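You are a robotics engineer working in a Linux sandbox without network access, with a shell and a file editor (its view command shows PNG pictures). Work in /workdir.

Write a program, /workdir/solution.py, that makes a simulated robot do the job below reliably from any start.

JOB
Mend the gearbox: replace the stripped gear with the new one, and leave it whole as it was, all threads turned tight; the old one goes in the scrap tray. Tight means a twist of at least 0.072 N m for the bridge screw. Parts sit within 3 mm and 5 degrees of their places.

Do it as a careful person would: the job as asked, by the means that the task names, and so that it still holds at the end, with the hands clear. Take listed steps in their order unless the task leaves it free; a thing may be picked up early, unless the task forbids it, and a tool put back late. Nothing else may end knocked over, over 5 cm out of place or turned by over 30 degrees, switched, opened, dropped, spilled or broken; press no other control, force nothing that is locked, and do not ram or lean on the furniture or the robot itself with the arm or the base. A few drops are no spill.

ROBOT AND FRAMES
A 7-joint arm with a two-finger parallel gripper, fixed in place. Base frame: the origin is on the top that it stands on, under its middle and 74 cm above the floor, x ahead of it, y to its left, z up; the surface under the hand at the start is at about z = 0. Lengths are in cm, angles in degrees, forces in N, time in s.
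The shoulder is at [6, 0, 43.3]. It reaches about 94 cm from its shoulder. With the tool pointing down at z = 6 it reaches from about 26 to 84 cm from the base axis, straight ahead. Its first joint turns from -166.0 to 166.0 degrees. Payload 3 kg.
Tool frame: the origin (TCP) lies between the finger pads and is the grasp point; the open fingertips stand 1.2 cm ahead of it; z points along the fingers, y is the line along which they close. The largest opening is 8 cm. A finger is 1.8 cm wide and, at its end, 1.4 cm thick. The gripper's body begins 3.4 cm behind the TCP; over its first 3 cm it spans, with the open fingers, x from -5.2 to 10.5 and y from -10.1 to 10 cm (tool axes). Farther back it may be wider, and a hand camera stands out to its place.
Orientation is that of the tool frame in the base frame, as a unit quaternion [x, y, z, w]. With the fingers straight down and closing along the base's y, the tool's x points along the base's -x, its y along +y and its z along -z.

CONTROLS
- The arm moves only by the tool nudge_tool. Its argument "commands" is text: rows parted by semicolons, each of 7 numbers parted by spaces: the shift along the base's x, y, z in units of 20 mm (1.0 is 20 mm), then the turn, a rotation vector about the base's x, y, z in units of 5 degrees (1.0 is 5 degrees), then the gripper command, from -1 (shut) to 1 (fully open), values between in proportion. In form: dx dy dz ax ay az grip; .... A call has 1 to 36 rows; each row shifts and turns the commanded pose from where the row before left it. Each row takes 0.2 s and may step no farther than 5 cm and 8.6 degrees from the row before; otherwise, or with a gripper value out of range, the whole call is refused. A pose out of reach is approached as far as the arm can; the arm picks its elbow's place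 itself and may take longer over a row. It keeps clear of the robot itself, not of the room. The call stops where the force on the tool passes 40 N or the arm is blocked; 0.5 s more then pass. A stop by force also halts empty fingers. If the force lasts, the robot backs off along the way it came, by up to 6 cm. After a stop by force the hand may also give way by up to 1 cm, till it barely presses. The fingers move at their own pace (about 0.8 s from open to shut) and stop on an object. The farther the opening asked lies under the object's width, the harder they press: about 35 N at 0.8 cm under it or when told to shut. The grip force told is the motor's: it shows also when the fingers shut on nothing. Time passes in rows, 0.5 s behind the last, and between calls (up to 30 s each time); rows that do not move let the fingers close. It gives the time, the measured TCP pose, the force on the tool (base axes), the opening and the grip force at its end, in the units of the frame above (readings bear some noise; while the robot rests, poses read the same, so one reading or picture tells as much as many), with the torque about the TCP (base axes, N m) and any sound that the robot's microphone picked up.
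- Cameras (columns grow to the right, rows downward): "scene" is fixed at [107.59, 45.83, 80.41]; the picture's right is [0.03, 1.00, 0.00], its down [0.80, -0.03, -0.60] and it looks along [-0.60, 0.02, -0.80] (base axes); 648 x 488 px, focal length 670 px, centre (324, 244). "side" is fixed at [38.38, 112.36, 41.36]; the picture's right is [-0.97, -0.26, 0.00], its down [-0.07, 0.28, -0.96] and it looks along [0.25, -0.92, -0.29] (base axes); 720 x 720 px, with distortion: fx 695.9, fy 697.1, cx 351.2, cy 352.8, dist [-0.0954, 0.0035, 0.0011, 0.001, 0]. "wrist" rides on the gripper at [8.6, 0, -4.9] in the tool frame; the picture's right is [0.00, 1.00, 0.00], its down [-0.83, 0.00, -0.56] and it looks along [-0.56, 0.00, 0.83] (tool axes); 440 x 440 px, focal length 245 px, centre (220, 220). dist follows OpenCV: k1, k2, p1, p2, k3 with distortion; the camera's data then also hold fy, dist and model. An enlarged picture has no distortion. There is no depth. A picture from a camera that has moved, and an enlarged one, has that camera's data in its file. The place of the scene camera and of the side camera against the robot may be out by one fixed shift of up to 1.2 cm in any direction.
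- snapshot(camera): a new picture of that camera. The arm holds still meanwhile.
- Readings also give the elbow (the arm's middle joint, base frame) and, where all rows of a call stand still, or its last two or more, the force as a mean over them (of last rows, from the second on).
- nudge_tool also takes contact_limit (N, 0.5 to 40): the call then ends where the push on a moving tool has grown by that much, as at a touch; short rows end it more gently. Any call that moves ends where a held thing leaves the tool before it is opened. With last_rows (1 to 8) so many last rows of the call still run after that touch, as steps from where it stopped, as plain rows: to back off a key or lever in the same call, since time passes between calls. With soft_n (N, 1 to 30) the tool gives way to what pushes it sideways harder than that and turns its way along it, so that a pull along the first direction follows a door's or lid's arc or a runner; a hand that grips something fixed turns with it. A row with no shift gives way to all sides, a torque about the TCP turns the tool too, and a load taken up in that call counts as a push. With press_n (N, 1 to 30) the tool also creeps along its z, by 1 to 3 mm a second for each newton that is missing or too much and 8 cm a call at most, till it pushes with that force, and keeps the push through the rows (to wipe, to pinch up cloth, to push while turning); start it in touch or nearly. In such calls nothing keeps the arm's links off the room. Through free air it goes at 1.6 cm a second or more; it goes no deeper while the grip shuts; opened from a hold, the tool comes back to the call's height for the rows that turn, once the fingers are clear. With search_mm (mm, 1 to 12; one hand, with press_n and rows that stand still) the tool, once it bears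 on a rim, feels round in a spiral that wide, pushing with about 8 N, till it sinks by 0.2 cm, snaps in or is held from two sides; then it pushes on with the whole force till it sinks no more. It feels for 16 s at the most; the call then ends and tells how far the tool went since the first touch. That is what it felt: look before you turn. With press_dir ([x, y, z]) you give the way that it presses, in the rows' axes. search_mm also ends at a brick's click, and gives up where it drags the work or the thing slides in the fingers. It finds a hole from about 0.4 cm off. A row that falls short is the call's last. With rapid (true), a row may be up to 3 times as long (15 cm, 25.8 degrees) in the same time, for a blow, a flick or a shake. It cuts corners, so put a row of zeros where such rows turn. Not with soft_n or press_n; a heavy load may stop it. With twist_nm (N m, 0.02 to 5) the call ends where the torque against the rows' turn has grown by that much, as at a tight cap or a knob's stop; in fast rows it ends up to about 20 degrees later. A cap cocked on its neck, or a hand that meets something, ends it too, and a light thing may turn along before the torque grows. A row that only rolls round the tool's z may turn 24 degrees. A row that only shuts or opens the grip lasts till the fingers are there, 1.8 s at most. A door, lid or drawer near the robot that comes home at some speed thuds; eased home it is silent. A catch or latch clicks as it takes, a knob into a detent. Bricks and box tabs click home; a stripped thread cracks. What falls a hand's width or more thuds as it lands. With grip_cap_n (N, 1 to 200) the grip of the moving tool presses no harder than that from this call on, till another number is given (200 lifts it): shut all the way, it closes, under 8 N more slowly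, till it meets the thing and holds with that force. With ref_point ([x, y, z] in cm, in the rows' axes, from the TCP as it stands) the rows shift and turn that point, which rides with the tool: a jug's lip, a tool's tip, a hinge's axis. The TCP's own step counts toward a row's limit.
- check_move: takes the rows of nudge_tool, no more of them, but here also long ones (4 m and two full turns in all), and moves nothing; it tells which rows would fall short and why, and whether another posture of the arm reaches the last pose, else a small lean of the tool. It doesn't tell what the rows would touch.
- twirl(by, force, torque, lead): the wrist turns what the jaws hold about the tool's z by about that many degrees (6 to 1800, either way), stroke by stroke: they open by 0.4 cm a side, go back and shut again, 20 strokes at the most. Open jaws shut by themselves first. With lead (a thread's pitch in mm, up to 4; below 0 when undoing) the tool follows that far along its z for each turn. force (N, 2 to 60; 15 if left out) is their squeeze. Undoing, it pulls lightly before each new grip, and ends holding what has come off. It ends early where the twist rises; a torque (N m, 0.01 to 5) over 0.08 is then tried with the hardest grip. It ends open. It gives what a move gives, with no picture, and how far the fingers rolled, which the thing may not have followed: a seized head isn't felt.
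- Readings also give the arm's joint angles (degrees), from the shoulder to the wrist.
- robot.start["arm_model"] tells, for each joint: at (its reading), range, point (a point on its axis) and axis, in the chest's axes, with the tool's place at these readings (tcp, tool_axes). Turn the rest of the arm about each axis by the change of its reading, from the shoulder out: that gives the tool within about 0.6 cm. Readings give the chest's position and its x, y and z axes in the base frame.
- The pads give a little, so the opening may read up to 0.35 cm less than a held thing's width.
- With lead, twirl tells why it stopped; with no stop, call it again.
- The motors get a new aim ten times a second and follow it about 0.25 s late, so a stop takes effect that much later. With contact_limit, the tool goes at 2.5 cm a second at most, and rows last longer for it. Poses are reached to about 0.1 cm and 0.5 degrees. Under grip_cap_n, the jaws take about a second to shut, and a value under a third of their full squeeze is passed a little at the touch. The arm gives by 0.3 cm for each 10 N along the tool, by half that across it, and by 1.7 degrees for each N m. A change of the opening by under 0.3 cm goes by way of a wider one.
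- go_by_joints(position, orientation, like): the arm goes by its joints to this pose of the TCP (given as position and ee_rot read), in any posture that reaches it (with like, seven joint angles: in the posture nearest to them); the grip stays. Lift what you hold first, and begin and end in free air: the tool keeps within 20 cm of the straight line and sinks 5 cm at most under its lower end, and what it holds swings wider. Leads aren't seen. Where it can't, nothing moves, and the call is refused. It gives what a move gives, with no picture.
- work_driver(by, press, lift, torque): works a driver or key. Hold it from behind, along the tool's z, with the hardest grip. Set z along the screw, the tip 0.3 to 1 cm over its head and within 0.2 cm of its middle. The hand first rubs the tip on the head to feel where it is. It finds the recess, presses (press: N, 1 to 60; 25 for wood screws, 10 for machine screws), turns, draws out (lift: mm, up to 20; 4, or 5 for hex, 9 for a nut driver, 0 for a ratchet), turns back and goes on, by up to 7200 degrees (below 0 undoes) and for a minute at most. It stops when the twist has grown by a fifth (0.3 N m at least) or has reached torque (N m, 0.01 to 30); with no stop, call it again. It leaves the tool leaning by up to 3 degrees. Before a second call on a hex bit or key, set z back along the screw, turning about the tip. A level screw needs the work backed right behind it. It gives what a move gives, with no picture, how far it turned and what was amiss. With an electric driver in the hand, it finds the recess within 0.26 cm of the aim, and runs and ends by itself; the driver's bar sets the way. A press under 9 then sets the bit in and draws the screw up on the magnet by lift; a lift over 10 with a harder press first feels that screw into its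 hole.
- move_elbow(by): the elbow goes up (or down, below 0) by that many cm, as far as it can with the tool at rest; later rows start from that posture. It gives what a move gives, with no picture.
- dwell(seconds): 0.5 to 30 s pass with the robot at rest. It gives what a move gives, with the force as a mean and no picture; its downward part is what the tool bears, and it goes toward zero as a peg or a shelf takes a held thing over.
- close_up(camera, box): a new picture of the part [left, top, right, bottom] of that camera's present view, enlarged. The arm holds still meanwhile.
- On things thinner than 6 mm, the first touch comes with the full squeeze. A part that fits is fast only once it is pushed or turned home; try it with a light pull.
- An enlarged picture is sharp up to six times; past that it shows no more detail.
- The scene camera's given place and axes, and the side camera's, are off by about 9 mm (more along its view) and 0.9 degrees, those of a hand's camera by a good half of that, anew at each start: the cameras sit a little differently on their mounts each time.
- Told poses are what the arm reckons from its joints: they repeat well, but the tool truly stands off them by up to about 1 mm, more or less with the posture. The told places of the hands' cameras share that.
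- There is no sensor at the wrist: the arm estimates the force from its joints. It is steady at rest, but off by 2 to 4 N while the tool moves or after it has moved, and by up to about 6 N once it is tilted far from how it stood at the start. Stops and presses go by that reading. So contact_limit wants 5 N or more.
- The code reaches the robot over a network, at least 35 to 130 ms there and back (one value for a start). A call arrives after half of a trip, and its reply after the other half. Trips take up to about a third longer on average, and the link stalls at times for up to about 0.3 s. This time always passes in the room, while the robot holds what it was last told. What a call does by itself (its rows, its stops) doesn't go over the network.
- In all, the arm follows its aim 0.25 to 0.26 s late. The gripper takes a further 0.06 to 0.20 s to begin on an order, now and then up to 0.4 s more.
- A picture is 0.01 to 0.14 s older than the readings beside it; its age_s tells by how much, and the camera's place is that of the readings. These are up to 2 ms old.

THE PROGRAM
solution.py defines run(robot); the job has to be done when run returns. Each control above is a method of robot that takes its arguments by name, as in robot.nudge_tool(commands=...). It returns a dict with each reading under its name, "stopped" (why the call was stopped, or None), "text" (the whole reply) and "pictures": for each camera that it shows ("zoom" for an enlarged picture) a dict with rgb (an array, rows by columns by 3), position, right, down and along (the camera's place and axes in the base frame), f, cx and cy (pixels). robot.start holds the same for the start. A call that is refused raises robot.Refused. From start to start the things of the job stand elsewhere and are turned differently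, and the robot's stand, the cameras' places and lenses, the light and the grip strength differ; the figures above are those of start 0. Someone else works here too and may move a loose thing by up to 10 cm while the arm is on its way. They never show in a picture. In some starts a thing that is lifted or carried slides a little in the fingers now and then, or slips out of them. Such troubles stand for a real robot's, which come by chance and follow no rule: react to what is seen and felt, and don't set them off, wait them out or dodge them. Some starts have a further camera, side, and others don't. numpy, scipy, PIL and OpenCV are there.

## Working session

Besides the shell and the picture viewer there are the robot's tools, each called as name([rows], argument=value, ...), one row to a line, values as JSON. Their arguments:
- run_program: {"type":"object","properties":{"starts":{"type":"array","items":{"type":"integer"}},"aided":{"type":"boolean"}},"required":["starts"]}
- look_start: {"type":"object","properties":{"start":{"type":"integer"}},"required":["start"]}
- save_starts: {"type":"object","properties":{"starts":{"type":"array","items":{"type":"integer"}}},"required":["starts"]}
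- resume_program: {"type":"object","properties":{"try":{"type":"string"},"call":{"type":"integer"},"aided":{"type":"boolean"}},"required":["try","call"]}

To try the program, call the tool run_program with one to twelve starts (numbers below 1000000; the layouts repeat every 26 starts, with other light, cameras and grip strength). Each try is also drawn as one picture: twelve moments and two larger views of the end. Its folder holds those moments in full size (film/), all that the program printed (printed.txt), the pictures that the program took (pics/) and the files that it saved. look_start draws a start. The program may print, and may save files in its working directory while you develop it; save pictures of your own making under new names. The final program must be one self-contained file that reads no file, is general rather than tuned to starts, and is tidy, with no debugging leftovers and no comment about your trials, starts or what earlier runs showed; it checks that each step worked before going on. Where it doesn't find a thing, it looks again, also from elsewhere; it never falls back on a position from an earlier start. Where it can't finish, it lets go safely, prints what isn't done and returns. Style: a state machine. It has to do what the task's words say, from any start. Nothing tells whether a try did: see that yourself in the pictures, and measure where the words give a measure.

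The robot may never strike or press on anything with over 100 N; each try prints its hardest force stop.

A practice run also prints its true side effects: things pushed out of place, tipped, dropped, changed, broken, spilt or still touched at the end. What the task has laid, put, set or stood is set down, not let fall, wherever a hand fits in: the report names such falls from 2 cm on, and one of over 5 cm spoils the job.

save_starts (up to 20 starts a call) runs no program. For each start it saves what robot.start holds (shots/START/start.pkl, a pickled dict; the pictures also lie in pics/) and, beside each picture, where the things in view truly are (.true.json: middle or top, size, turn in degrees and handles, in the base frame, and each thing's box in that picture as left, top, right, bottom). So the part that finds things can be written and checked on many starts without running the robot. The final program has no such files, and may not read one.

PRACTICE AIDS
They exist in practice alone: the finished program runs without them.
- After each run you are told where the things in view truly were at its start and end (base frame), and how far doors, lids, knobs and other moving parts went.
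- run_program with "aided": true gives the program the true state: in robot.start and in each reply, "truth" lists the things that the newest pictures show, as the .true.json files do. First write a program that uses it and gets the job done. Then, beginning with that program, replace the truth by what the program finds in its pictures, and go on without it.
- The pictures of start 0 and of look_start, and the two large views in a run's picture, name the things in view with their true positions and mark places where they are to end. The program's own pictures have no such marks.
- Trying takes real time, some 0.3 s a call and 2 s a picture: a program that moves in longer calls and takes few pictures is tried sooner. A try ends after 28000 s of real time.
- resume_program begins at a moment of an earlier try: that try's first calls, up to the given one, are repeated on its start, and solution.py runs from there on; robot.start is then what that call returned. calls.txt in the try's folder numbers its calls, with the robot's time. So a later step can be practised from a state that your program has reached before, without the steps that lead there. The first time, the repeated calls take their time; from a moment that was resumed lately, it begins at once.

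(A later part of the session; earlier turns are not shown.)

run_program(starts=[130,131,132,133,134,135,136,137,138,139,140,141], aided=true)

```text
start 130: the program ran to its end; ended at 308 s after 108 calls; force stops 0; side effects: none; picture: runs/045_start130/film.png
truly, at the start (base frame, cm): steel pinion middle [60.0, 44.7, 5.8], turned 135.0 degrees; new gear middle [73.4, 45.5, 1.6], turned 70.0 degrees; brass gear middle [54.6, 50.1, 6.3], turned 135.0 degrees; bridge plate middle [57.3, 47.4, 7.7], turned 135.0 degrees; bridge screw middle [62.9, 41.8, 7.6], turned 135.0 degrees; bridge screw middle [51.7, 53.0, 7.6], turned 135.0 degrees; stripped gear middle [57.1, 47.2, 5.8], turned 135.0 degrees; scrap top [63.3, 29.6, 0.4], turned 76.0 degrees; leaflet middle [36.4, 15.6, 13.3], turned 150.0 degrees; scrap tray middle [63.3, 29.6, 1.4], turned 76.0 degrees
truly, at the end (base frame, cm): steel pinion middle [60.0, 44.7, 5.8], turned 135.0 degrees; new gear middle [73.4, 45.5, 1.6], turned 70.0 degrees; brass gear middle [54.6, 50.1, 6.3], turned 135.0 degrees; bridge plate middle [46.7, 38.9, 0.3], turned 126.0 degrees; bridge screw middle [60.7, 39.9, 4.3], turned 47.0 degrees; bridge screw middle [46.9, 59.4, 0.8], turned 110.0 degrees; stripped gear middle [57.1, 47.2, 5.8], turned 135.0 degrees; scrap top [63.3, 29.6, 0.4], turned 76.0 degrees; cross screwdriver middle [43.1, 57.0, 1.5], turned -112.0 degrees; scrap tray middle [63.3, 29.6, 1.4], turned 76.0 degrees; leaflet middle [36.4, 15.6, 13.3], turned 150.0 degrees
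in hand [-0.04 -0.08  0.01] 0.0 -0.1
INJECT bridge 1 of 11 call 85
remove_bridge: the bridge has slipped out
cands [[-6.3, 14.7], [-23.5, 10.5], [14.2, 10.5], [17.0, 4.0]] true [([-7.7, 2.9, 4.3], 77), ([15.8, -1.1, 0.8], 180)]
cands [[16.0, -1.2], [17.0, 4.5], [-16.2, 15.0], [-17.8, 2.3]] true [([-7.7, 2.9, 4.3], 77), ([15.8, -1.1, 0.8], 180)]
cands [[-23.5, 10.5], [-6.3, 14.7], [1.5, 13.5], [16.5, 4.7]] true [([-7.7, 2.9, 4.3], 77), ([15.8, -1.1, 0.8], 180)]
screw 47.0 77 None
screw 110.0 180 ([-0.08, 0.04, 0.0], 0, 180)
t 307.8 calls 108

start 131: the program ran to its end; ended at 297 s after 105 calls; force stops 1, the hardest at 40 N; side effects: none; picture: runs/045_start131/film.png
truly, at the start (base frame, cm): steel pinion middle [63.5, 34.1, 5.8], turned 135.0 degrees; new gear middle [82.6, 23.7, 1.6], turned 38.0 degrees; brass gear middle [58.1, 39.5, 6.3], turned 135.0 degrees; bridge plate middle [60.8, 36.8, 7.7], turned 135.0 degrees; bridge screw middle [66.4, 31.2, 7.6], turned 135.0 degrees; bridge screw middle [55.2, 42.4, 7.6], turned 135.0 degrees; stripped gear middle [60.7, 36.6, 5.8], turned 135.0 degrees; scrap top [62.1, 18.2, 0.4], turned -170.0 degrees; leaflet middle [39.8, 11.5, 13.3], turned 133.0 degrees; scrap tray middle [62.1, 18.2, 1.4], turned -170.0 degrees; label roll middle [67.2, -24.7, 13.5], turned 135.0 degrees; label printer power switch middle [49.4, -36.4, 16.9], turned to 0.0 degrees (shut 0.0, open 90.0); label printer print key middle [51.8, -40.0, 16.7], slid to -0.0 (shut 0.0, open 0.2)
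truly, at the end (base frame, cm): steel pinion middle [63.5, 34.1, 5.8], turned 135.0 degrees; new gear middle [82.6, 23.7, 1.6], turned 38.0 degrees; brass gear middle [58.1, 39.5, 6.3], turned 135.0 degrees; bridge plate middle [45.6, 32.8, 0.5], turned 137.0 degrees; bridge screw middle [52.6, 31.7, 0.4], turned -51.0 degrees; bridge screw middle [40.0, 38.2, 0.8], turned 45.0 degrees; stripped gear middle [60.7, 36.6, 5.8], turned 135.0 degrees; scrap top [62.1, 18.2, 0.4], turned -170.0 degrees; cross screwdriver middle [48.9, 56.2, 1.5], turned -122.0 degrees; leaflet middle [39.8, 11.5, 13.3], turned 133.0 degrees; scrap tray middle [62.1, 18.2, 1.4], turned -170.0 degrees
truly, parts that move: label printer power switch turns from 0 (shut) to 90 (open) degrees: 0 at the start, 0 to 0 on the way, 0 at the end; label printer print key slides from 0 (shut) to 2 (open) mm: -0 at the start, -0 to -0 on the way, -0 at the end
in hand [-0.06 -0.04  0.  ] 0.0 -0.0
INJECT bridge 3 of 12 call 82
remove_bridge: the bridge has slipped out
cands [[22.2, -4.5], [2.2, 9.0], [8.0, 13.7], [-20.5, 10.2]] true [([2.3, 9.5, 0.4], 77), ([15.8, 13.8, 0.8], 180)]
cands [[22.8, -4.2], [2.3, 9.2], [20.7, 2.8], [0.2, 13.5]] true [([2.3, 9.5, 0.4], 77), ([15.8, 13.8, 0.8], 180)]
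cands [[16.5, 13.2], [2.3, 9.2], [-21.0, 10.5], [16.5, 15.0]] true [([2.3, 9.5, 0.4], 77), ([15.8, 13.8, 0.8], 180)]
screw -51.0 77 ([0.08, -0.04, -0.1], -136, 77)
screw 45.0 180 ([0.44, 1.04, -0.5], -32, 77)
t 296.6 calls 105

start 132: the program ran to its end; ended at 446 s after 180 calls; force stops 5, the hardest at 51 N; side effects: none; picture: runs/045_start132/film.png
truly, at the start (base frame, cm): steel pinion middle [52.9, 37.6, 5.8], turned 135.0 degrees; new gear middle [74.2, 32.3, 1.6], turned -7.0 degrees; brass gear middle [47.5, 43.0, 6.3], turned 135.0 degrees; bridge plate middle [50.2, 40.3, 7.7], turned 135.0 degrees; bridge screw middle [55.8, 34.7, 7.6], turned 135.0 degrees; bridge screw middle [44.6, 45.9, 7.6], turned 135.0 degrees; stripped gear middle [50.0, 40.1, 5.8], turned 135.0 degrees; scrap top [64.4, 18.3, 0.4], turned 135.0 degrees; cross screwdriver middle [32.7, 50.7, 1.5], turned -107.0 degrees; leaflet middle [33.5, 14.6, 13.3], turned 124.0 degrees
truly, at the end (base frame, cm): steel pinion middle [52.9, 37.6, 5.8], turned 132.0 degrees; new gear middle [74.2, 32.3, 1.6], turned -7.0 degrees; brass gear middle [47.5, 43.0, 6.3], turned 133.0 degrees; bridge plate middle [48.6, 47.2, 4.3], turned 170.0 degrees; bridge screw middle [56.5, 46.0, 4.2], turned -121.0 degrees; bridge screw middle [40.9, 48.6, 4.2], turned -86.0 degrees; stripped gear middle [50.0, 40.1, 5.8], turned 138.0 degrees; scrap top [64.4, 18.3, 0.4], turned 135.0 degrees; cross screwdriver middle [32.7, 50.7, 1.5], turned -107.0 degrees; scrap tray middle [64.4, 18.3, 1.4], turned 135.0 degrees; leaflet middle [33.5, 14.6, 13.3], turned 124.0 degrees
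in hand [-0.    0.04 -0.04] 0.1 -0.0
INJECT bridge 3 of 13 call 85
remove_bridge: the bridge has slipped out
remove_bridge: the way is blocked
remove_bridge: the way is blocked
remove_bridge: the way is blocked
remove_bridge: the way is blocked
remove_bridge: the way is blocked
Not done: scrapping the stripped gear, fitting the new gear, fitting the bridge, tightening the screws
t 446.1 calls 180

start 133: the program ran to its end; ended at 455 s after 191 calls; force stops 1, the hardest at 40 N; side effects: none; picture: runs/045_start133/film.png
truly, at the start (base frame, cm): steel pinion middle [45.8, 37.6, 5.8], turned 135.0 degrees; new gear middle [66.1, 35.8, 1.6], turned -7.0 degrees; brass gear middle [40.4, 43.0, 6.3], turned 135.0 degrees; bridge plate middle [43.1, 40.3, 7.7], turned 135.0 degrees; bridge screw middle [48.7, 34.7, 7.6], turned 135.0 degrees; bridge screw middle [37.5, 45.9, 7.6], turned 135.0 degrees; stripped gear middle [43.0, 40.1, 5.8], turned 135.0 degrees; scrap top [56.1, 20.4, 0.4], turned -3.0 degrees; cross screwdriver middle [31.2, 51.3, 1.5], turned -135.0 degrees; leaflet middle [24.6, 20.1, 13.3], turned 134.0 degrees
truly, at the end (base frame, cm): steel pinion middle [45.8, 37.6, 5.8], turned 134.0 degrees; new gear middle [66.1, 35.8, 1.6], turned -7.0 degrees; brass gear middle [40.4, 43.0, 6.3], turned 135.0 degrees; bridge plate middle [49.6, 38.1, 4.3], turned 125.0 degrees; bridge screw middle [54.1, 31.6, 4.2], turned 17.0 degrees; bridge screw middle [45.0, 44.5, 4.3], turned -163.0 degrees; stripped gear middle [43.0, 40.2, 5.8], turned 135.0 degrees; scrap top [56.1, 20.4, 0.4], turned -3.0 degrees; scrap tray middle [56.1, 20.4, 1.4], turned -3.0 degrees; cross screwdriver middle [31.2, 51.3, 1.5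], turned -135.0 degrees; leaflet middle [24.6, 20.1, 13.3], turned 134.0 degrees
in hand [ 0.2   0.06 -0.04] 0.1 0.2
INJECT bridge 3 of 12 call 86
remove_bridge: the bridge has slipped out
remove_bridge: the fingers have missed the bridge
remove_bridge: the fingers have missed the bridge
remove_bridge: the fingers have missed the bridge
remove_bridge: the fingers have missed the bridge
remove_bridge: the fingers have missed the bridge
Not done: scrapping the stripped gear, fitting the new gear, fitting the bridge, tightening the screws
t 455.4 calls 191

start 134: the program ran to its end; ended at 338 s after 129 calls; force stops 0; side effects: none; picture: runs/045_start134/film.png
truly, at the start (base frame, cm): steel pinion middle [52.9, 37.6, 5.8], turned 135.0 degrees; new gear middle [79.3, 38.5, 1.6], turned 25.0 degrees; brass gear middle [47.5, 43.0, 6.3], turned 135.0 degrees; bridge plate middle [50.2, 40.3, 7.7], turned 135.0 degrees; bridge screw middle [55.8, 34.7, 7.6], turned 135.0 degrees; bridge screw middle [44.6, 45.9, 7.6], turned 135.0 degrees; stripped gear middle [50.0, 40.1, 5.8], turned 135.0 degrees; scrap top [72.5, 26.2, 0.4], turned -50.0 degrees; leaflet middle [27.7, 24.2, 13.3], turned 139.0 degrees; cross screwdriver middle [32.5, 57.9, 1.5], turned -127.0 degrees
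truly, at the end (base frame, cm): steel pinion middle [52.9, 37.6, 5.8], turned 135.0 degrees; new gear middle [79.3, 38.5, 1.6], turned 25.0 degrees; brass gear middle [47.5, 43.0, 6.3], turned 135.0 degrees; bridge plate middle [57.4, 23.2, 0.3], turned 157.0 degrees; bridge screw middle [64.7, 20.1, 0.8], turned -129.0 degrees; bridge screw middle [50.2, 26.2, 0.8], turned 158.0 degrees; stripped gear middle [50.0, 40.1, 5.8], turned 135.0 degrees; scrap top [72.5, 26.2, 0.4], turned -50.0 degrees; leaflet middle [27.7, 24.2, 13.3], turned 139.0 degrees; cross screwdriver middle [32.5, 57.9, 1.5], turned -127.0 degrees
in hand [-0.04  0.08 -0.02] 0.2 0.1
INJECT bridge 1 of 12 call 87
remove_bridge: the bridge has slipped out
in hand [ 0.06 -0.06  0.06] 0.2 -0.0
cands [[-31.7, -10.0], [25.2, 1.0], [-9.5, 11.0], [24.2, 8.0]] true [([-24.6, 4.2, 0.8], 0), ([-10.0, 10.0, 0.8], 0)]
cands [[25.7, 1.5], [24.2, 8.5], [-21.7, -10.5], [-31.5, -9.7]] true [([-24.6, 4.2, 0.8], 0), ([-10.0, 10.0, 0.8], 0)]
cands [[-9.5, 10.2], [-25.0, 3.0], [25.0, 1.3], [24.0, 8.2]] true [([-24.6, 4.2, 0.8], 0), ([-10.0, 10.0, 0.8], 0)]
t 337.9 calls 129

start 135: the program ran to its end; ended at 346 s after 131 calls; force stops 0; side effects: none; picture: runs/045_start135/film.png
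truly, at the start (base frame, cm): steel pinion middle [45.8, 51.8, 5.8], turned 135.0 degrees; new gear middle [43.8, 65.3, 1.6], turned 6.0 degrees; brass gear middle [40.4, 57.1, 6.3], turned 135.0 degrees; bridge plate middle [43.1, 54.4, 7.7], turned 135.0 degrees; bridge screw middle [48.7, 48.9, 7.6], turned 135.0 degrees; bridge screw middle [37.5, 60.0, 7.6], turned 135.0 degrees; stripped gear middle [43.0, 54.3, 5.8], turned 135.0 degrees; scrap top [71.1, 46.8, 0.4], turned 23.0 degrees; label roll middle [49.5, -7.1, 13.5], turned 135.0 degrees; label printer power switch middle [31.8, -18.7, 16.9], turned to 0.0 degrees (shut 0.0, open 90.0); leaflet middle [18.0, 31.9, 13.3], turned 123.0 degrees
truly, at the end (base frame, cm): steel pinion middle [45.8, 51.8, 5.8], turned 135.0 degrees; new gear middle [43.8, 65.3, 1.6], turned 6.0 degrees; brass gear middle [40.5, 57.1, 6.3], turned 135.0 degrees; bridge plate middle [47.0, 41.4, 0.3], turned -179.0 degrees; bridge screw middle [38.4, 51.4, 0.4], turned -158.0 degrees; bridge screw middle [26.5, 53.8, 0.8], turned 147.0 degrees; stripped gear middle [43.0, 54.3, 5.8], turned 135.0 degrees; scrap top [71.1, 46.8, 0.4], turned 23.0 degrees; cross screwdriver middle [29.6, 75.0, 1.5], turned -148.0 degrees; leaflet middle [18.0, 31.9, 13.3], turned 123.0 degrees
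truly, parts that move: label printer power switch turns from 0 (shut) to 90 (open) degrees: 0 at the start, 0 to 0 on the way, 0 at the end
in hand [ 0.25 -0.01  0.03] 0.0 0.1
INJECT bridge 2 of 11 call 83
remove_bridge: the bridge has slipped out
in hand [ 0.19 -0.07 -0.6 ] 12.1 -1.5
remove_bridge: the bridge has slipped out
cands [[11.3, 12.3], [24.8, -4.0], [-31.5, -18.3], [26.2, 3.0]] true [([1.2, 5.6, 0.4], 77), ([11.3, 12.2, 0.8], 180)]
cands [[-28.0, -19.5], [-24.0, -21.0], [-25.8, -20.2], [11.5, 12.3]] true [([1.2, 5.6, 0.4], 77), ([11.3, 12.2, 0.8], 180)]
cands [[11.3, 12.3], [-12.3, 5.0], [24.8, -3.7], [26.2, 3.0]] true [([1.2, 5.6, 0.4], 77), ([11.3, 12.2, 0.8], 180)]
screw -158.0 77 ([0.04, 0.16, -0.1], 128, 77)
screw 147.0 180 ([0.04, 0.08, 0.0], 0, 180)
t 345.4 calls 131

start 136: the program ran to its end; ended at 476 s after 191 calls; force stops 0; side effects: none; picture: runs/045_start136/film.png
truly, at the start (base frame, cm): steel pinion middle [52.9, 37.6, 5.8], turned 135.0 degrees; new gear middle [70.8, 39.0, 1.6], turned 15.0 degrees; brass gear middle [47.5, 43.0, 6.3], turned 135.0 degrees; bridge plate middle [50.2, 40.3, 7.7], turned 135.0 degrees; bridge screw middle [55.8, 34.7, 7.6], turned 135.0 degrees; bridge screw middle [44.6, 45.9, 7.6], turned 135.0 degrees; stripped gear middle [50.0, 40.1, 5.8], turned 135.0 degrees; scrap top [65.1, 25.2, 0.4], turned 130.0 degrees; leaflet middle [24.9, 23.2, 13.3], turned 124.0 degrees; cross screwdriver middle [36.6, 52.7, 1.5], turned -125.0 degrees
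truly, at the end (base frame, cm): steel pinion middle [52.9, 37.6, 5.8], turned 135.0 degrees; new gear middle [70.8, 39.0, 1.6], turned 15.0 degrees; brass gear middle [47.5, 43.0, 6.3], turned 135.0 degrees; bridge plate middle [43.9, 35.4, 2.6], turned 157.0 degrees; bridge screw middle [55.4, 32.6, 4.3], turned -161.0 degrees; bridge screw middle [40.3, 35.6, 0.4], turned -57.0 degrees; stripped gear middle [50.1, 40.2, 5.8], turned 135.0 degrees; scrap top [65.1, 25.2, 0.4], turned 130.0 degrees; leaflet middle [24.9, 23.2, 13.3], turned 124.0 degrees; cross screwdriver middle [36.6, 52.7, 1.5], turned -125.0 degrees; scrap tray middle [65.1, 25.2, 1.4], turned 130.0 degrees
in hand [-0.03 -0.01 -0.03] 0.3 0.0
INJECT bridge 1 of 13 call 86
remove_bridge: the bridge has slipped out
remove_bridge: the fingers have missed the bridge
remove_bridge: the fingers have missed the bridge
remove_bridge: the fingers have missed the bridge
remove_bridge: the fingers have missed the bridge
remove_bridge: the fingers have missed the bridge
Not done: scrapping the stripped gear, fitting the new gear, fitting the bridge, tightening the screws
t 476.0 calls 191

start 137: the program ran to its end; ended at 288 s after 103 calls; force stops 0; side effects: none; picture: runs/045_start137/film.png
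truly, at the start (base frame, cm): steel pinion middle [60.0, 44.7, 5.8], turned 135.0 degrees; new gear middle [67.2, 49.1, 1.6], turned -72.0 degrees; brass gear middle [54.6, 50.1, 6.3], turned 135.0 degrees; bridge plate middle [57.3, 47.4, 7.7], turned 135.0 degrees; bridge screw middle [62.9, 41.8, 7.6], turned 135.0 degrees; bridge screw middle [51.7, 53.0, 7.6], turned 135.0 degrees; stripped gear middle [57.1, 47.2, 5.8], turned 135.0 degrees; scrap top [78.6, 37.2, 0.4], turned 135.0 degrees; label roll middle [63.6, -14.1, 13.5], turned 135.0 degrees; leaflet middle [37.4, 26.6, 13.3], turned 137.0 degrees
truly, at the end (base frame, cm): steel pinion middle [60.0, 44.7, 5.8], turned 135.0 degrees; new gear middle [67.2, 49.1, 1.6], turned -72.0 degrees; brass gear middle [54.6, 50.1, 6.3], turned 135.0 degrees; bridge plate middle [63.7, 32.9, 0.3], turned 162.0 degrees; bridge screw middle [71.1, 30.3, 0.8], turned -49.0 degrees; bridge screw middle [56.3, 34.9, 0.9], turned 176.0 degrees; stripped gear middle [57.1, 47.2, 5.8], turned 135.0 degrees; scrap top [78.6, 37.2, 0.4], turned 135.0 degrees; scrap tray middle [78.6, 37.2, 1.4], turned 135.0 degrees; leaflet middle [37.4, 26.6, 13.3], turned 137.0 degrees; cross screwdriver middle [38.4, 60.2, 1.5], turned -112.0 degrees
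in hand [0.   0.04 0.02] 0.1 -0.0
INJECT bridge 5 of 12 call 82
remove_bridge: the bridge has slipped out
cands [[-22.5, 1.3], [-28.0, -12.5], [22.5, 5.0], [19.7, 11.7]] true [([-21.9, 2.2, 0.8], 27), ([-8.2, 9.4, 0.9], 72)]
cands [[-22.3, 1.5], [22.7, 5.2], [19.7, 11.7], [-27.8, -12.5]] true [([-21.9, 2.2, 0.8], 27), ([-8.2, 9.4, 0.9], 72)]
cands [[-22.5, 1.3], [22.2, 5.5], [-9.5, -17.0], [19.5, 11.7]] true [([-21.9, 2.2, 0.8], 27), ([-8.2, 9.4, 0.9], 72)]
screw 176.0 72 ([-1.12, 0.4, -0.6], 80, 77)
t 287.9 calls 103

start 138: the program ran to its end; ended at 290 s after 103 calls; force stops 0; side effects: none; picture: runs/045_start138/film.png
truly, at the start (base frame, cm): steel pinion middle [63.5, 41.2, 5.8], turned 135.0 degrees; new gear middle [78.0, 41.8, 1.6], turned 127.0 degrees; brass gear middle [58.1, 46.5, 6.3], turned 135.0 degrees; bridge plate middle [60.8, 43.8, 7.7], turned 135.0 degrees; bridge screw middle [66.4, 38.3, 7.6], turned 135.0 degrees; bridge screw middle [55.2, 49.4, 7.6], turned 135.0 degrees; stripped gear middle [60.7, 43.7, 5.8], turned 135.0 degrees; scrap top [75.3, 25.8, 0.4], turned -89.0 degrees; label printer power switch middle [49.4, -29.3, 16.9], turned to 0.0 degrees (shut 0.0, open 90.0); leaflet middle [40.7, 20.6, 13.3], turned 126.0 degrees; label roll middle [67.2, -17.7, 13.5], turned 135.0 degrees; label printer print key middle [51.8, -32.9, 16.7], slid to -0.0 (shut 0.0, open 0.2)
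truly, at the end (base frame, cm): steel pinion middle [63.5, 41.2, 5.8], turned 135.0 degrees; new gear middle [78.0, 41.8, 1.6], turned 127.0 degrees; brass gear middle [58.1, 46.5, 6.3], turned 135.0 degrees; bridge plate middle [46.4, 40.1, 0.5], turned 160.0 degrees; bridge screw middle [55.1, 35.2, 0.8], turned 58.0 degrees; bridge screw middle [39.1, 42.6, 0.8], turned 69.0 degrees; stripped gear middle [60.7, 43.7, 5.8], turned 135.0 degrees; scrap top [75.3, 25.8, 0.4], turned -89.0 degrees; cross screwdriver middle [49.7, 67.2, 1.5], turned -133.0 degrees; leaflet middle [40.7, 20.6, 13.3], turned 126.0 degrees; scrap tray middle [75.3, 25.8, 1.4], turned -89.0 degrees
truly, parts that move: label printer power switch turns from 0 (shut) to 90 (open) degrees: 0 at the start, 0 to 0 on the way, 0 at the end; label printer print key slides from 0 (shut) to 2 (open) mm: -0 at the start, -0 to -0 on the way, -0 at the end
in hand [ 0.27  0.05 -0.05] 0.1 0.0
INJECT bridge 2 of 12 call 81
remove_bridge: the bridge has slipped out
cands [[-30.2, 3.0], [24.7, -7.7], [-18.2, 5.3], [-23.2, -4.0]] true [([-2.0, 10.2, 0.8], 176), ([14.6, 16.3, 0.8], 180)]
cands [[0.5, 9.5], [24.5, -0.5], [-29.7, 3.0], [8.2, 14.2]] true [([-2.0, 10.2, 0.8], 176), ([14.6, 16.3, 0.8], 180)]
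cands [[-3.0, 10.0], [24.5, -7.5], [24.2, -1.0], [-9.5, -17.0]] true [([-2.0, 10.2, 0.8], 176), ([14.6, 16.3, 0.8], 180)]
screw 58.0 176 ([0.12, 0.08, 0.0], 0, 180)
screw 69.0 180 ([0.08, 1.28, -0.5], -8, 77)
t 290.2 calls 103

start 139: the program ran to its end; ended at 475 s after 188 calls; force stops 0; side effects: none; picture: runs/045_start139/film.png
truly, at the start (base frame, cm): steel pinion middle [67.0, 37.6, 5.8], turned 135.0 degrees; new gear middle [69.7, 45.6, 1.6], turned -125.0 degrees; brass gear middle [61.7, 43.0, 6.3], turned 135.0 degrees; bridge plate middle [64.3, 40.3, 7.7], turned 135.0 degrees; bridge screw middle [69.9, 34.7, 7.6], turned 135.0 degrees; bridge screw middle [58.8, 45.9, 7.6], turned 135.0 degrees; stripped gear middle [64.2, 40.1, 5.8], turned 135.0 degrees; scrap top [73.1, 14.6, 0.4], turned 121.0 degrees; leaflet middle [46.9, 13.5, 13.3], turned 134.0 degrees; cross screwdriver middle [45.4, 47.6, 1.5], turned -120.0 degrees
truly, at the end (base frame, cm): steel pinion middle [67.0, 37.6, 5.8], turned 135.0 degrees; new gear middle [69.7, 45.6, 1.6], turned -125.0 degrees; brass gear middle [61.7, 43.0, 6.3], turned 135.0 degrees; bridge plate middle [59.4, 34.7, 2.9], turned 147.0 degrees; bridge screw middle [54.7, 20.3, 0.8], turned 69.0 degrees; bridge screw middle [53.0, 39.0, 0.7], turned 108.0 degrees; stripped gear middle [64.2, 40.2, 5.8], turned 135.0 degrees; scrap top [73.1, 14.6, 0.4], turned 121.0 degrees; cross screwdriver middle [45.4, 47.6, 1.5], turned -120.0 degrees; leaflet middle [46.9, 13.5, 13.3], turned 134.0 degrees; scrap tray middle [73.1, 14.6, 1.4], turned 121.0 degrees
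in hand [ 0.03  0.02 -0.06] 0.0 0.1
INJECT bridge 1 of 15 call 85
remove_bridge: the bridge has slipped out
remove_bridge: the fingers have missed the bridge
remove_bridge: the fingers have missed the bridge
remove_bridge: the fingers have missed the bridge
remove_bridge: the fingers have missed the bridge
remove_bridge: the fingers have missed the bridge
Not done: scrapping the stripped gear, fitting the new gear, fitting the bridge, tightening the screws
t 474.7 calls 188

start 140: the program ran to its end; ended at 550 s after 237 calls; force stops 0; side effects: none; picture: runs/045_start140/film.png
truly, at the start (base frame, cm): steel pinion middle [52.9, 30.5, 5.8], turned 135.0 degrees; new gear middle [54.4, 40.2, 1.6], turned 173.0 degrees; brass gear middle [47.5, 35.9, 6.3], turned 135.0 degrees; bridge plate middle [50.2, 33.2, 7.7], turned 135.0 degrees; bridge screw middle [55.8, 27.6, 7.6], turned 135.0 degrees; bridge screw middle [44.6, 38.8, 7.6], turned 135.0 degrees; stripped gear middle [50.0, 33.1, 5.8], turned 135.0 degrees; scrap top [56.9, 5.6, 0.4], turned 143.0 degrees; leaflet middle [27.7, 18.7, 13.3], turned 134.0 degrees; cross screwdriver middle [40.6, 54.7, 1.5], turned -148.0 degrees
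truly, at the end (base frame, cm): steel pinion middle [52.9, 30.5, 5.8], turned 135.0 degrees; new gear middle [54.4, 40.2, 1.6], turned 173.0 degrees; brass gear middle [47.5, 35.9, 6.3], turned 135.0 degrees; bridge plate middle [61.6, 17.4, 0.3], turned 172.0 degrees; bridge screw middle [69.5, 16.3, 0.8], turned -115.0 degrees; bridge screw middle [53.7, 18.6, 0.8], turned 154.0 degrees; stripped gear middle [50.0, 33.1, 5.8], turned 135.0 degrees; scrap top [56.9, 5.6, 0.4], turned 143.0 degrees; leaflet middle [27.7, 18.7, 13.3], turned 134.0 degrees; cross screwdriver middle [40.6, 54.7, 1.5], turned -148.0 degrees
in hand [-0.02 -0.04 -0.01] 0.2 -0.0
INJECT bridge 0 of 12 call 87
remove_bridge: the bridge has slipped out
remove_bridge: a screw still holds the bridge
in hand [ 0.06  0.   -0.03] 0.4 -0.1
remove_bridge: the bridge does not lie on the table
in hand [ 0.09 -0.04 -0.53] 0.3 0.0
remove_bridge: the bridge does not lie on the table
in hand [ 0.   -0.03  0.07] 0.2 0.1
remove_bridge: the bridge does not lie on the table
cands [[-30.5, 18.2], [-30.2, 14.5], [22.5, -7.5], [-30.5, 16.7]] true [([-25.6, -1.5, 0.8], 0), ([-12.8, 8.0, 0.8], 26)]
cands [[-30.5, 18.5], [22.7, -7.3], [24.0, -0.2], [-12.0, 7.5]] true [([-25.6, -1.5, 0.8], 0), ([-12.8, 8.0, 0.8], 26)]
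cands [[-12.2, 7.5], [22.2, -7.5], [23.8, -1.0], [-9.5, -17.0]] true [([-25.6, -1.5, 0.8], 0), ([-12.8, 8.0, 0.8], 26)]
t 549.5 calls 237

start 141: the program ran to its end; ended at 292 s after 103 calls; force stops 1, the hardest at 40 N; side effects: none; picture: runs/045_start141/film.png
truly, at the start (base frame, cm): steel pinion middle [63.5, 34.1, 5.8], turned 135.0 degrees; new gear middle [82.6, 32.4, 1.6], turned -172.0 degrees; brass gear middle [58.1, 39.5, 6.3], turned 135.0 degrees; bridge plate middle [60.8, 36.8, 7.7], turned 135.0 degrees; bridge screw middle [66.4, 31.2, 7.6], turned 135.0 degrees; bridge screw middle [55.2, 42.4, 7.6], turned 135.0 degrees; stripped gear middle [60.7, 36.6, 5.8], turned 135.0 degrees; scrap top [62.5, 16.5, 0.4], turned 97.0 degrees; leaflet middle [37.8, 10.9, 13.3], turned 130.0 degrees; scrap tray middle [62.5, 16.5, 1.4], turned 97.0 degrees; label roll middle [67.2, -24.7, 13.5], turned 135.0 degrees
truly, at the end (base frame, cm): steel pinion middle [63.5, 34.1, 5.8], turned 135.0 degrees; new gear middle [82.6, 32.4, 1.6], turned -172.0 degrees; brass gear middle [58.1, 39.5, 6.3], turned 135.0 degrees; bridge plate middle [45.7, 35.9, 0.3], turned 158.0 degrees; bridge screw middle [57.1, 32.8, 0.8], turned -25.0 degrees; bridge screw middle [38.3, 38.8, 0.8], turned -129.0 degrees; stripped gear middle [60.7, 36.6, 5.8], turned 135.0 degrees; scrap top [62.5, 16.5, 0.4], turned 97.0 degrees; scrap tray middle [62.5, 16.5, 1.4], turned 97.0 degrees; cross screwdriver middle [43.6, 49.3, 1.5], turned -157.0 degrees; leaflet middle [37.8, 10.9, 13.3], turned 130.0 degrees
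in hand [ 0.    0.01 -0.02] 0.1 -0.0
INJECT bridge 6 of 12 call 83
remove_bridge: the bridge has slipped out
cands [[22.0, 4.2], [24.5, 11.0], [-22.5, 13.0], [-9.2, -17.0]] true [([-0.2, 5.4, 0.8], 180), ([17.4, 14.4, 0.8], 0)]
cands [[17.8, 15.5], [12.2, 13.0], [-17.2, 19.7], [22.5, 4.8]] true [([-0.2, 5.4, 0.8], 180), ([17.4, 14.4, 0.8], 0)]
cands [[18.2, 14.0], [21.8, 4.5], [24.2, 10.7], [-9.5, -17.2]] true [([-0.2, 5.4, 0.8], 180), ([17.4, 14.4, 0.8], 0)]
screw -25.0 180 ([0.04, 0.0, 0.0], 0, 180)
t 291.6 calls 103
```

```bash
cd /workdir && python3 dev/summ.py 045
```

```text
045_start130 elbow 51 85:travel STOP-left; 85:bring/travel bridge slid[1.5,7.1,9.4] t180 z0.3; 85:screw0 t77 z4.3; 85:screw1 t180 z0.8
045_start131 elbow 53 29:lower STOP40; 82:travel STOP-left; 82:bring/travel bridge slid[0.9,6.3,9.0] t179 z0.5; 82:screw1 t77 z0.4; 82:screw1b t180 z0.8
045_start132 elbow 57 85:travel STOP-left; 85:bring/travel bridge slid[4.1,1.5,5.4] t0 z4.3; 104:settle STOP; 122:settle STOP; 141:settle STOP; 161:settle STOP; 179:settle STOP
045_start133 elbow 59 20:pinch STOP40; 86:travel STOP-left; 86:bring/travel bridge slid[-3.7,2.5,5.4] t0 z4.3; 106:lower STOP; 127:lower STOP; 147:lower STOP; 167:lower STOP; 188:lower STOP
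045_start134 elbow 56 87:travel STOP-left; 87:bring/travel bridge slid[-5.2,-2.8,1.2] t0 z8.4; 108:fetch/pick bridge slid[5.0,2.7,-1.3] t0 z9.2; 110:bring/travel bridge slid[0.1,-0.1,-0.1] t4 z2.4; 112:set_down/release bridge slid[-0.0,-0.0,0.3] t0 z0.3
045_start135 elbow 52 83:travel STOP-left; 83:bring/travel bridge slid[1.1,2.5,7.2] t168 z2.4; 83:screw0 t166 z4.0; 83:screw1 t168 z0.8; 103:bridge MOVED[4.5,9.1,2.4] t168; 103:screw0 t160 z4.0; 103:screw1 t171 z0.8; 104:screw1 t77 z0.4; 104:screw1b t180 z0.8; 106:travel STOP-left; 106:bring/travel bridge slid[-8.4,2.9,8.7] t180 z0.3
045_start136 elbow 57 86:travel STOP-left; 86:bring/travel bridge slid[-5.8,4.4,7.0] t165 z2.6; 86:screw0 t77 z4.3; 86:screw1 t77 z0.4; 105:lower STOP; 126:lower STOP; 147:lower STOP; 168:lower STOP; 188:lower STOP
045_start137 elbow 51 82:travel STOP-left; 82:bring/travel bridge slid[-1.8,-2.8,9.3] t0 z0.3; 82:screw0 t27 z0.8
045_start138 elbow 51 81:travel STOP-left; 81:bring/travel bridge slid[1.7,9.0,9.1] t179 z0.5; 81:screw0 t176 z0.8; 81:screw1 t180 z0.8
045_start139 elbow 50 85:travel STOP-left; 85:bring/travel bridge slid[-3.2,4.1,6.7] t17 z2.9; 85:screw0 t180 z0.8; 85:screw1 t33 z0.7; 104:lower STOP; 124:lower STOP; 144:lower STOP; 165:lower STOP; 185:lower STOP
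045_start140 elbow 56 87:travel STOP-left; 87:bring/travel bridge slid[-2.9,1.2,1.9] t0 z7.7; 108:pick STOP; 113:lower STOP; 121:lower STOP; 177:fetch/pick bridge slid[-0.0,-0.0,0.6] t0 z0.3; 211:bring/travel bridge slid[-0.0,0.1,-0.0] t11 z2.4; 212:lower STOP; 213:set_down/release bridge slid[0.1,-0.2,0.6] t0 z0.3; 213:screw0b t26 z0.8
045_start141 elbow 53 52:lower STOP40; 83:travel STOP-left; 83:bring/travel bridge slid[1.2,-0.4,9.3] t0 z0.3; 83:screw0 t180 z0.8
```

```bash
cd /workdir && ls && wc -l src/*.py && cat src/a_head.py src/b_arm.py
```

```text
__pycache__
build.sh
dev
pics
runs
shots
solution.py
src
src_v1
start0
   64 src/a_head.py
  104 src/b_arm.py
  272 src/c_vision.py
  224 src/d_table.py
  615 src/f_job.py
 1279 total
"""Replace the stripped gear of a gearbox with the new one and close the gearbox again.

Lengths are in cm, angles in degrees, forces in N.  The gearbox's own frame has its origin on
the table under the middle shaft and its x along the bridge, toward the brass gear.
"""
from collections import Counter

import cv2
import numpy as np
from scipy import ndimage
from scipy.optimize import least_squares
from scipy.spatial import ConvexHull
from scipy.spatial.transform import Rotation

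UP = np.array([0.0, 0.0, 1.0])
SHOULDER = np.array([6.0, 0.0, 0.0])
FINGERTIP = 1.23        # how far the fingertips stand ahead of the TCP
FINGER_WIDTH = 1.8


def unit(angle):
    """The level direction with this heading."""
    return np.array([np.cos(np.radians(angle)), np.sin(np.radians(angle)), 0.0])


def bearing(vector):
    return float(np.degrees(np.arctan2(vector[1], vector[0])))


def wrap(angle, period=360.0):
    return (angle + period / 2) % period - period / 2


def turn(vector):
    """The rotation matrix of a rotation vector in degrees."""
    return Rotation.from_rotvec(np.radians(vector)).as_matrix()


def at_height(point, z):
    return np.array([point[0], point[1], z], float)


def tool_axes(heading, lean=(0.0, 0.0, 0.0)):
    """The tool pointing down with its camera toward heading, its fingers leaning along lean."""
    x = unit(heading)
    return turn(np.cross(lean, UP)) @ np.column_stack([x, np.cross(-UP, x), -UP])


def attitude(axes):
    """The heading and the lean that give these tool axes."""
    fingers = axes[:, 2]
    lean = unit(bearing(fingers)) * np.degrees(np.arccos(min(1.0, -fingers[2])))
    return bearing((turn(np.cross(lean, UP)).T @ axes)[:, 0]), lean


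def reach(point):
    return float(np.hypot(*(point - SHOULDER)[:2]))


def lean_to_reach(point):
    """How far the fingers have to lean outward to get at a point near the table."""
    return float(np.clip(2.2 * (reach(point) - 75.0), 0.0, 30.0))


class Arm:
    """Turns goals into rows and keeps track of the commanded pose.

    Headings are not wrapped: the wrist's roll covers ROLL_RANGE, counted from the arm's bearing.
    """

    ROLL_RANGE = (70.0, 382.0)

    def __init__(self, robot):
        self.robot = robot
        self.aim, self.heading, self.lean = np.zeros(3), 0.0, np.zeros(3)
        self.width = robot.start["opening"]
        self.read(robot.start)
        self.adopt()

    def read(self, reply):
        self.reply = reply
        self.position = np.array(reply["position"], float)
        self.axes = Rotation.from_quat(reply["ee_rot"]).as_matrix()
        self.opening = reply["opening"]
        self.force = np.array(reply.get("mean force", reply["wrist_force"]), float)
        return reply

    def adopt(self, share=1.0):
        """Take the measured pose, or a share of its difference, as the commanded one."""
        heading, lean = attitude(self.axes)
        rough = bearing(self.position - SHOULDER) + 180.0 - self.reply["joint angles"][6]
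        self.heading += share * (rough + wrap(heading - rough) - self.heading)
        self.aim = self.aim + share * (self.position - self.aim)
        self.lean = self.lean + share * (lean - self.lean)

    @property
    def pose(self):
        return Pose(self.position, self.axes)

    def headings(self, point, heading, period=360.0):
        """The equivalents of a heading that the wrist reaches at point, most central first."""
        low, high = np.add(self.ROLL_RANGE, bearing(point - SHOULDER))
        first = low + (heading - low) % period
        return sorted(np.arange(first, high, period), key=lambda h: abs(h - (low + high) / 2))

    def row(self, shift=(0, 0, 0), spin=(0, 0, 0)):
        numbers = [*np.divide(shift, 2.0), *np.divide(spin, 5.0), np.clip(self.width / 4 - 1, -1, 1)]
        return " ".join(f"{number:.5f}" for number in numbers)

    def plan(self, point=None, heading=None, lean=None, width=None, step=3.0, spin=8.0, hold=0):
        """The rows that lead to a pose, which becomes the commanded one."""
        point = self.aim if point is None else np.array(point, float)
        heading = self.heading if heading is None else heading
        lean = self.lean if lean is None else np.array(lean, float)
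        self.width = self.width if width is None else width
        angle = np.hypot(heading - self.heading, np.linalg.norm(lean - self.lean))
        count = int(max(1, np.ceil(np.linalg.norm(point - self.aim) / step), np.ceil(angle / spin)))
        rows, axes = [], tool_axes(self.heading, self.lean)
        for part in np.arange(1, count + 1) / count:
            goal = tool_axes(self.heading + part * (heading - self.heading),
                             self.lean + part * (lean - self.lean))
            rows.append(self.row((point - self.aim) / count,
                                 Rotation.from_matrix(goal @ axes.T).as_rotvec(degrees=True)))
            axes = goal
        self.aim, self.heading, self.lean = point.copy(), heading, lean
        return rows + [self.row()] * hold

    def call(self, control, **arguments):
        """Run a control; False if it was refused or cut short."""
        try:
            reply = self.read(control(**arguments))
        except self.robot.Refused:
            return False
        return not reply["stopped"] and "out of reach" not in reply["text"]

    def send(self, rows, **options):
        for first in range(0, len(rows), 36):
            if not self.call(self.robot.nudge_tool, commands="; ".join(rows[first:first + 36]), **options):
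                self.adopt()
                return False
        return True

    def move(self, point=None, heading=None, lean=None, width=None, step=3.0, spin=8.0, hold=0,
             **options):
        return self.send(self.plan(point, heading, lean, width, step, spin, hold), **options)

    def settle(self):
        """In free air, take out what the last move has left beyond its usual scatter."""
        point, heading, lean = self.aim, self.heading, self.lean
        for _ in range(3):
            off_axes = Rotation.from_matrix(self.axes @ tool_axes(heading, lean).T).magnitude()
            if np.linalg.norm(self.position - point) < 0.1 and np.degrees(off_axes) < 0.6:
                break
            self.adopt(0.6)
            if not self.move(point, heading, lean):
                return False
        return True

    def swing(self, point, heading, lean):
        """Go to a pose high in free air by the joints, ending with the elbow upright."""
        outward = bearing(point - SHOULDER)
        upright = [outward, 0.0, 0.0, 140.0, 0.0, 10.0, outward + 180.0 - heading]
        arrived = self.call(self.robot.go_by_joints, position=point.tolist(), like=np.array(upright).tolist(),
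                            orientation=Rotation.from_matrix(tool_axes(heading, lean)).as_quat().tolist())
        self.adopt()
        return arrived
```

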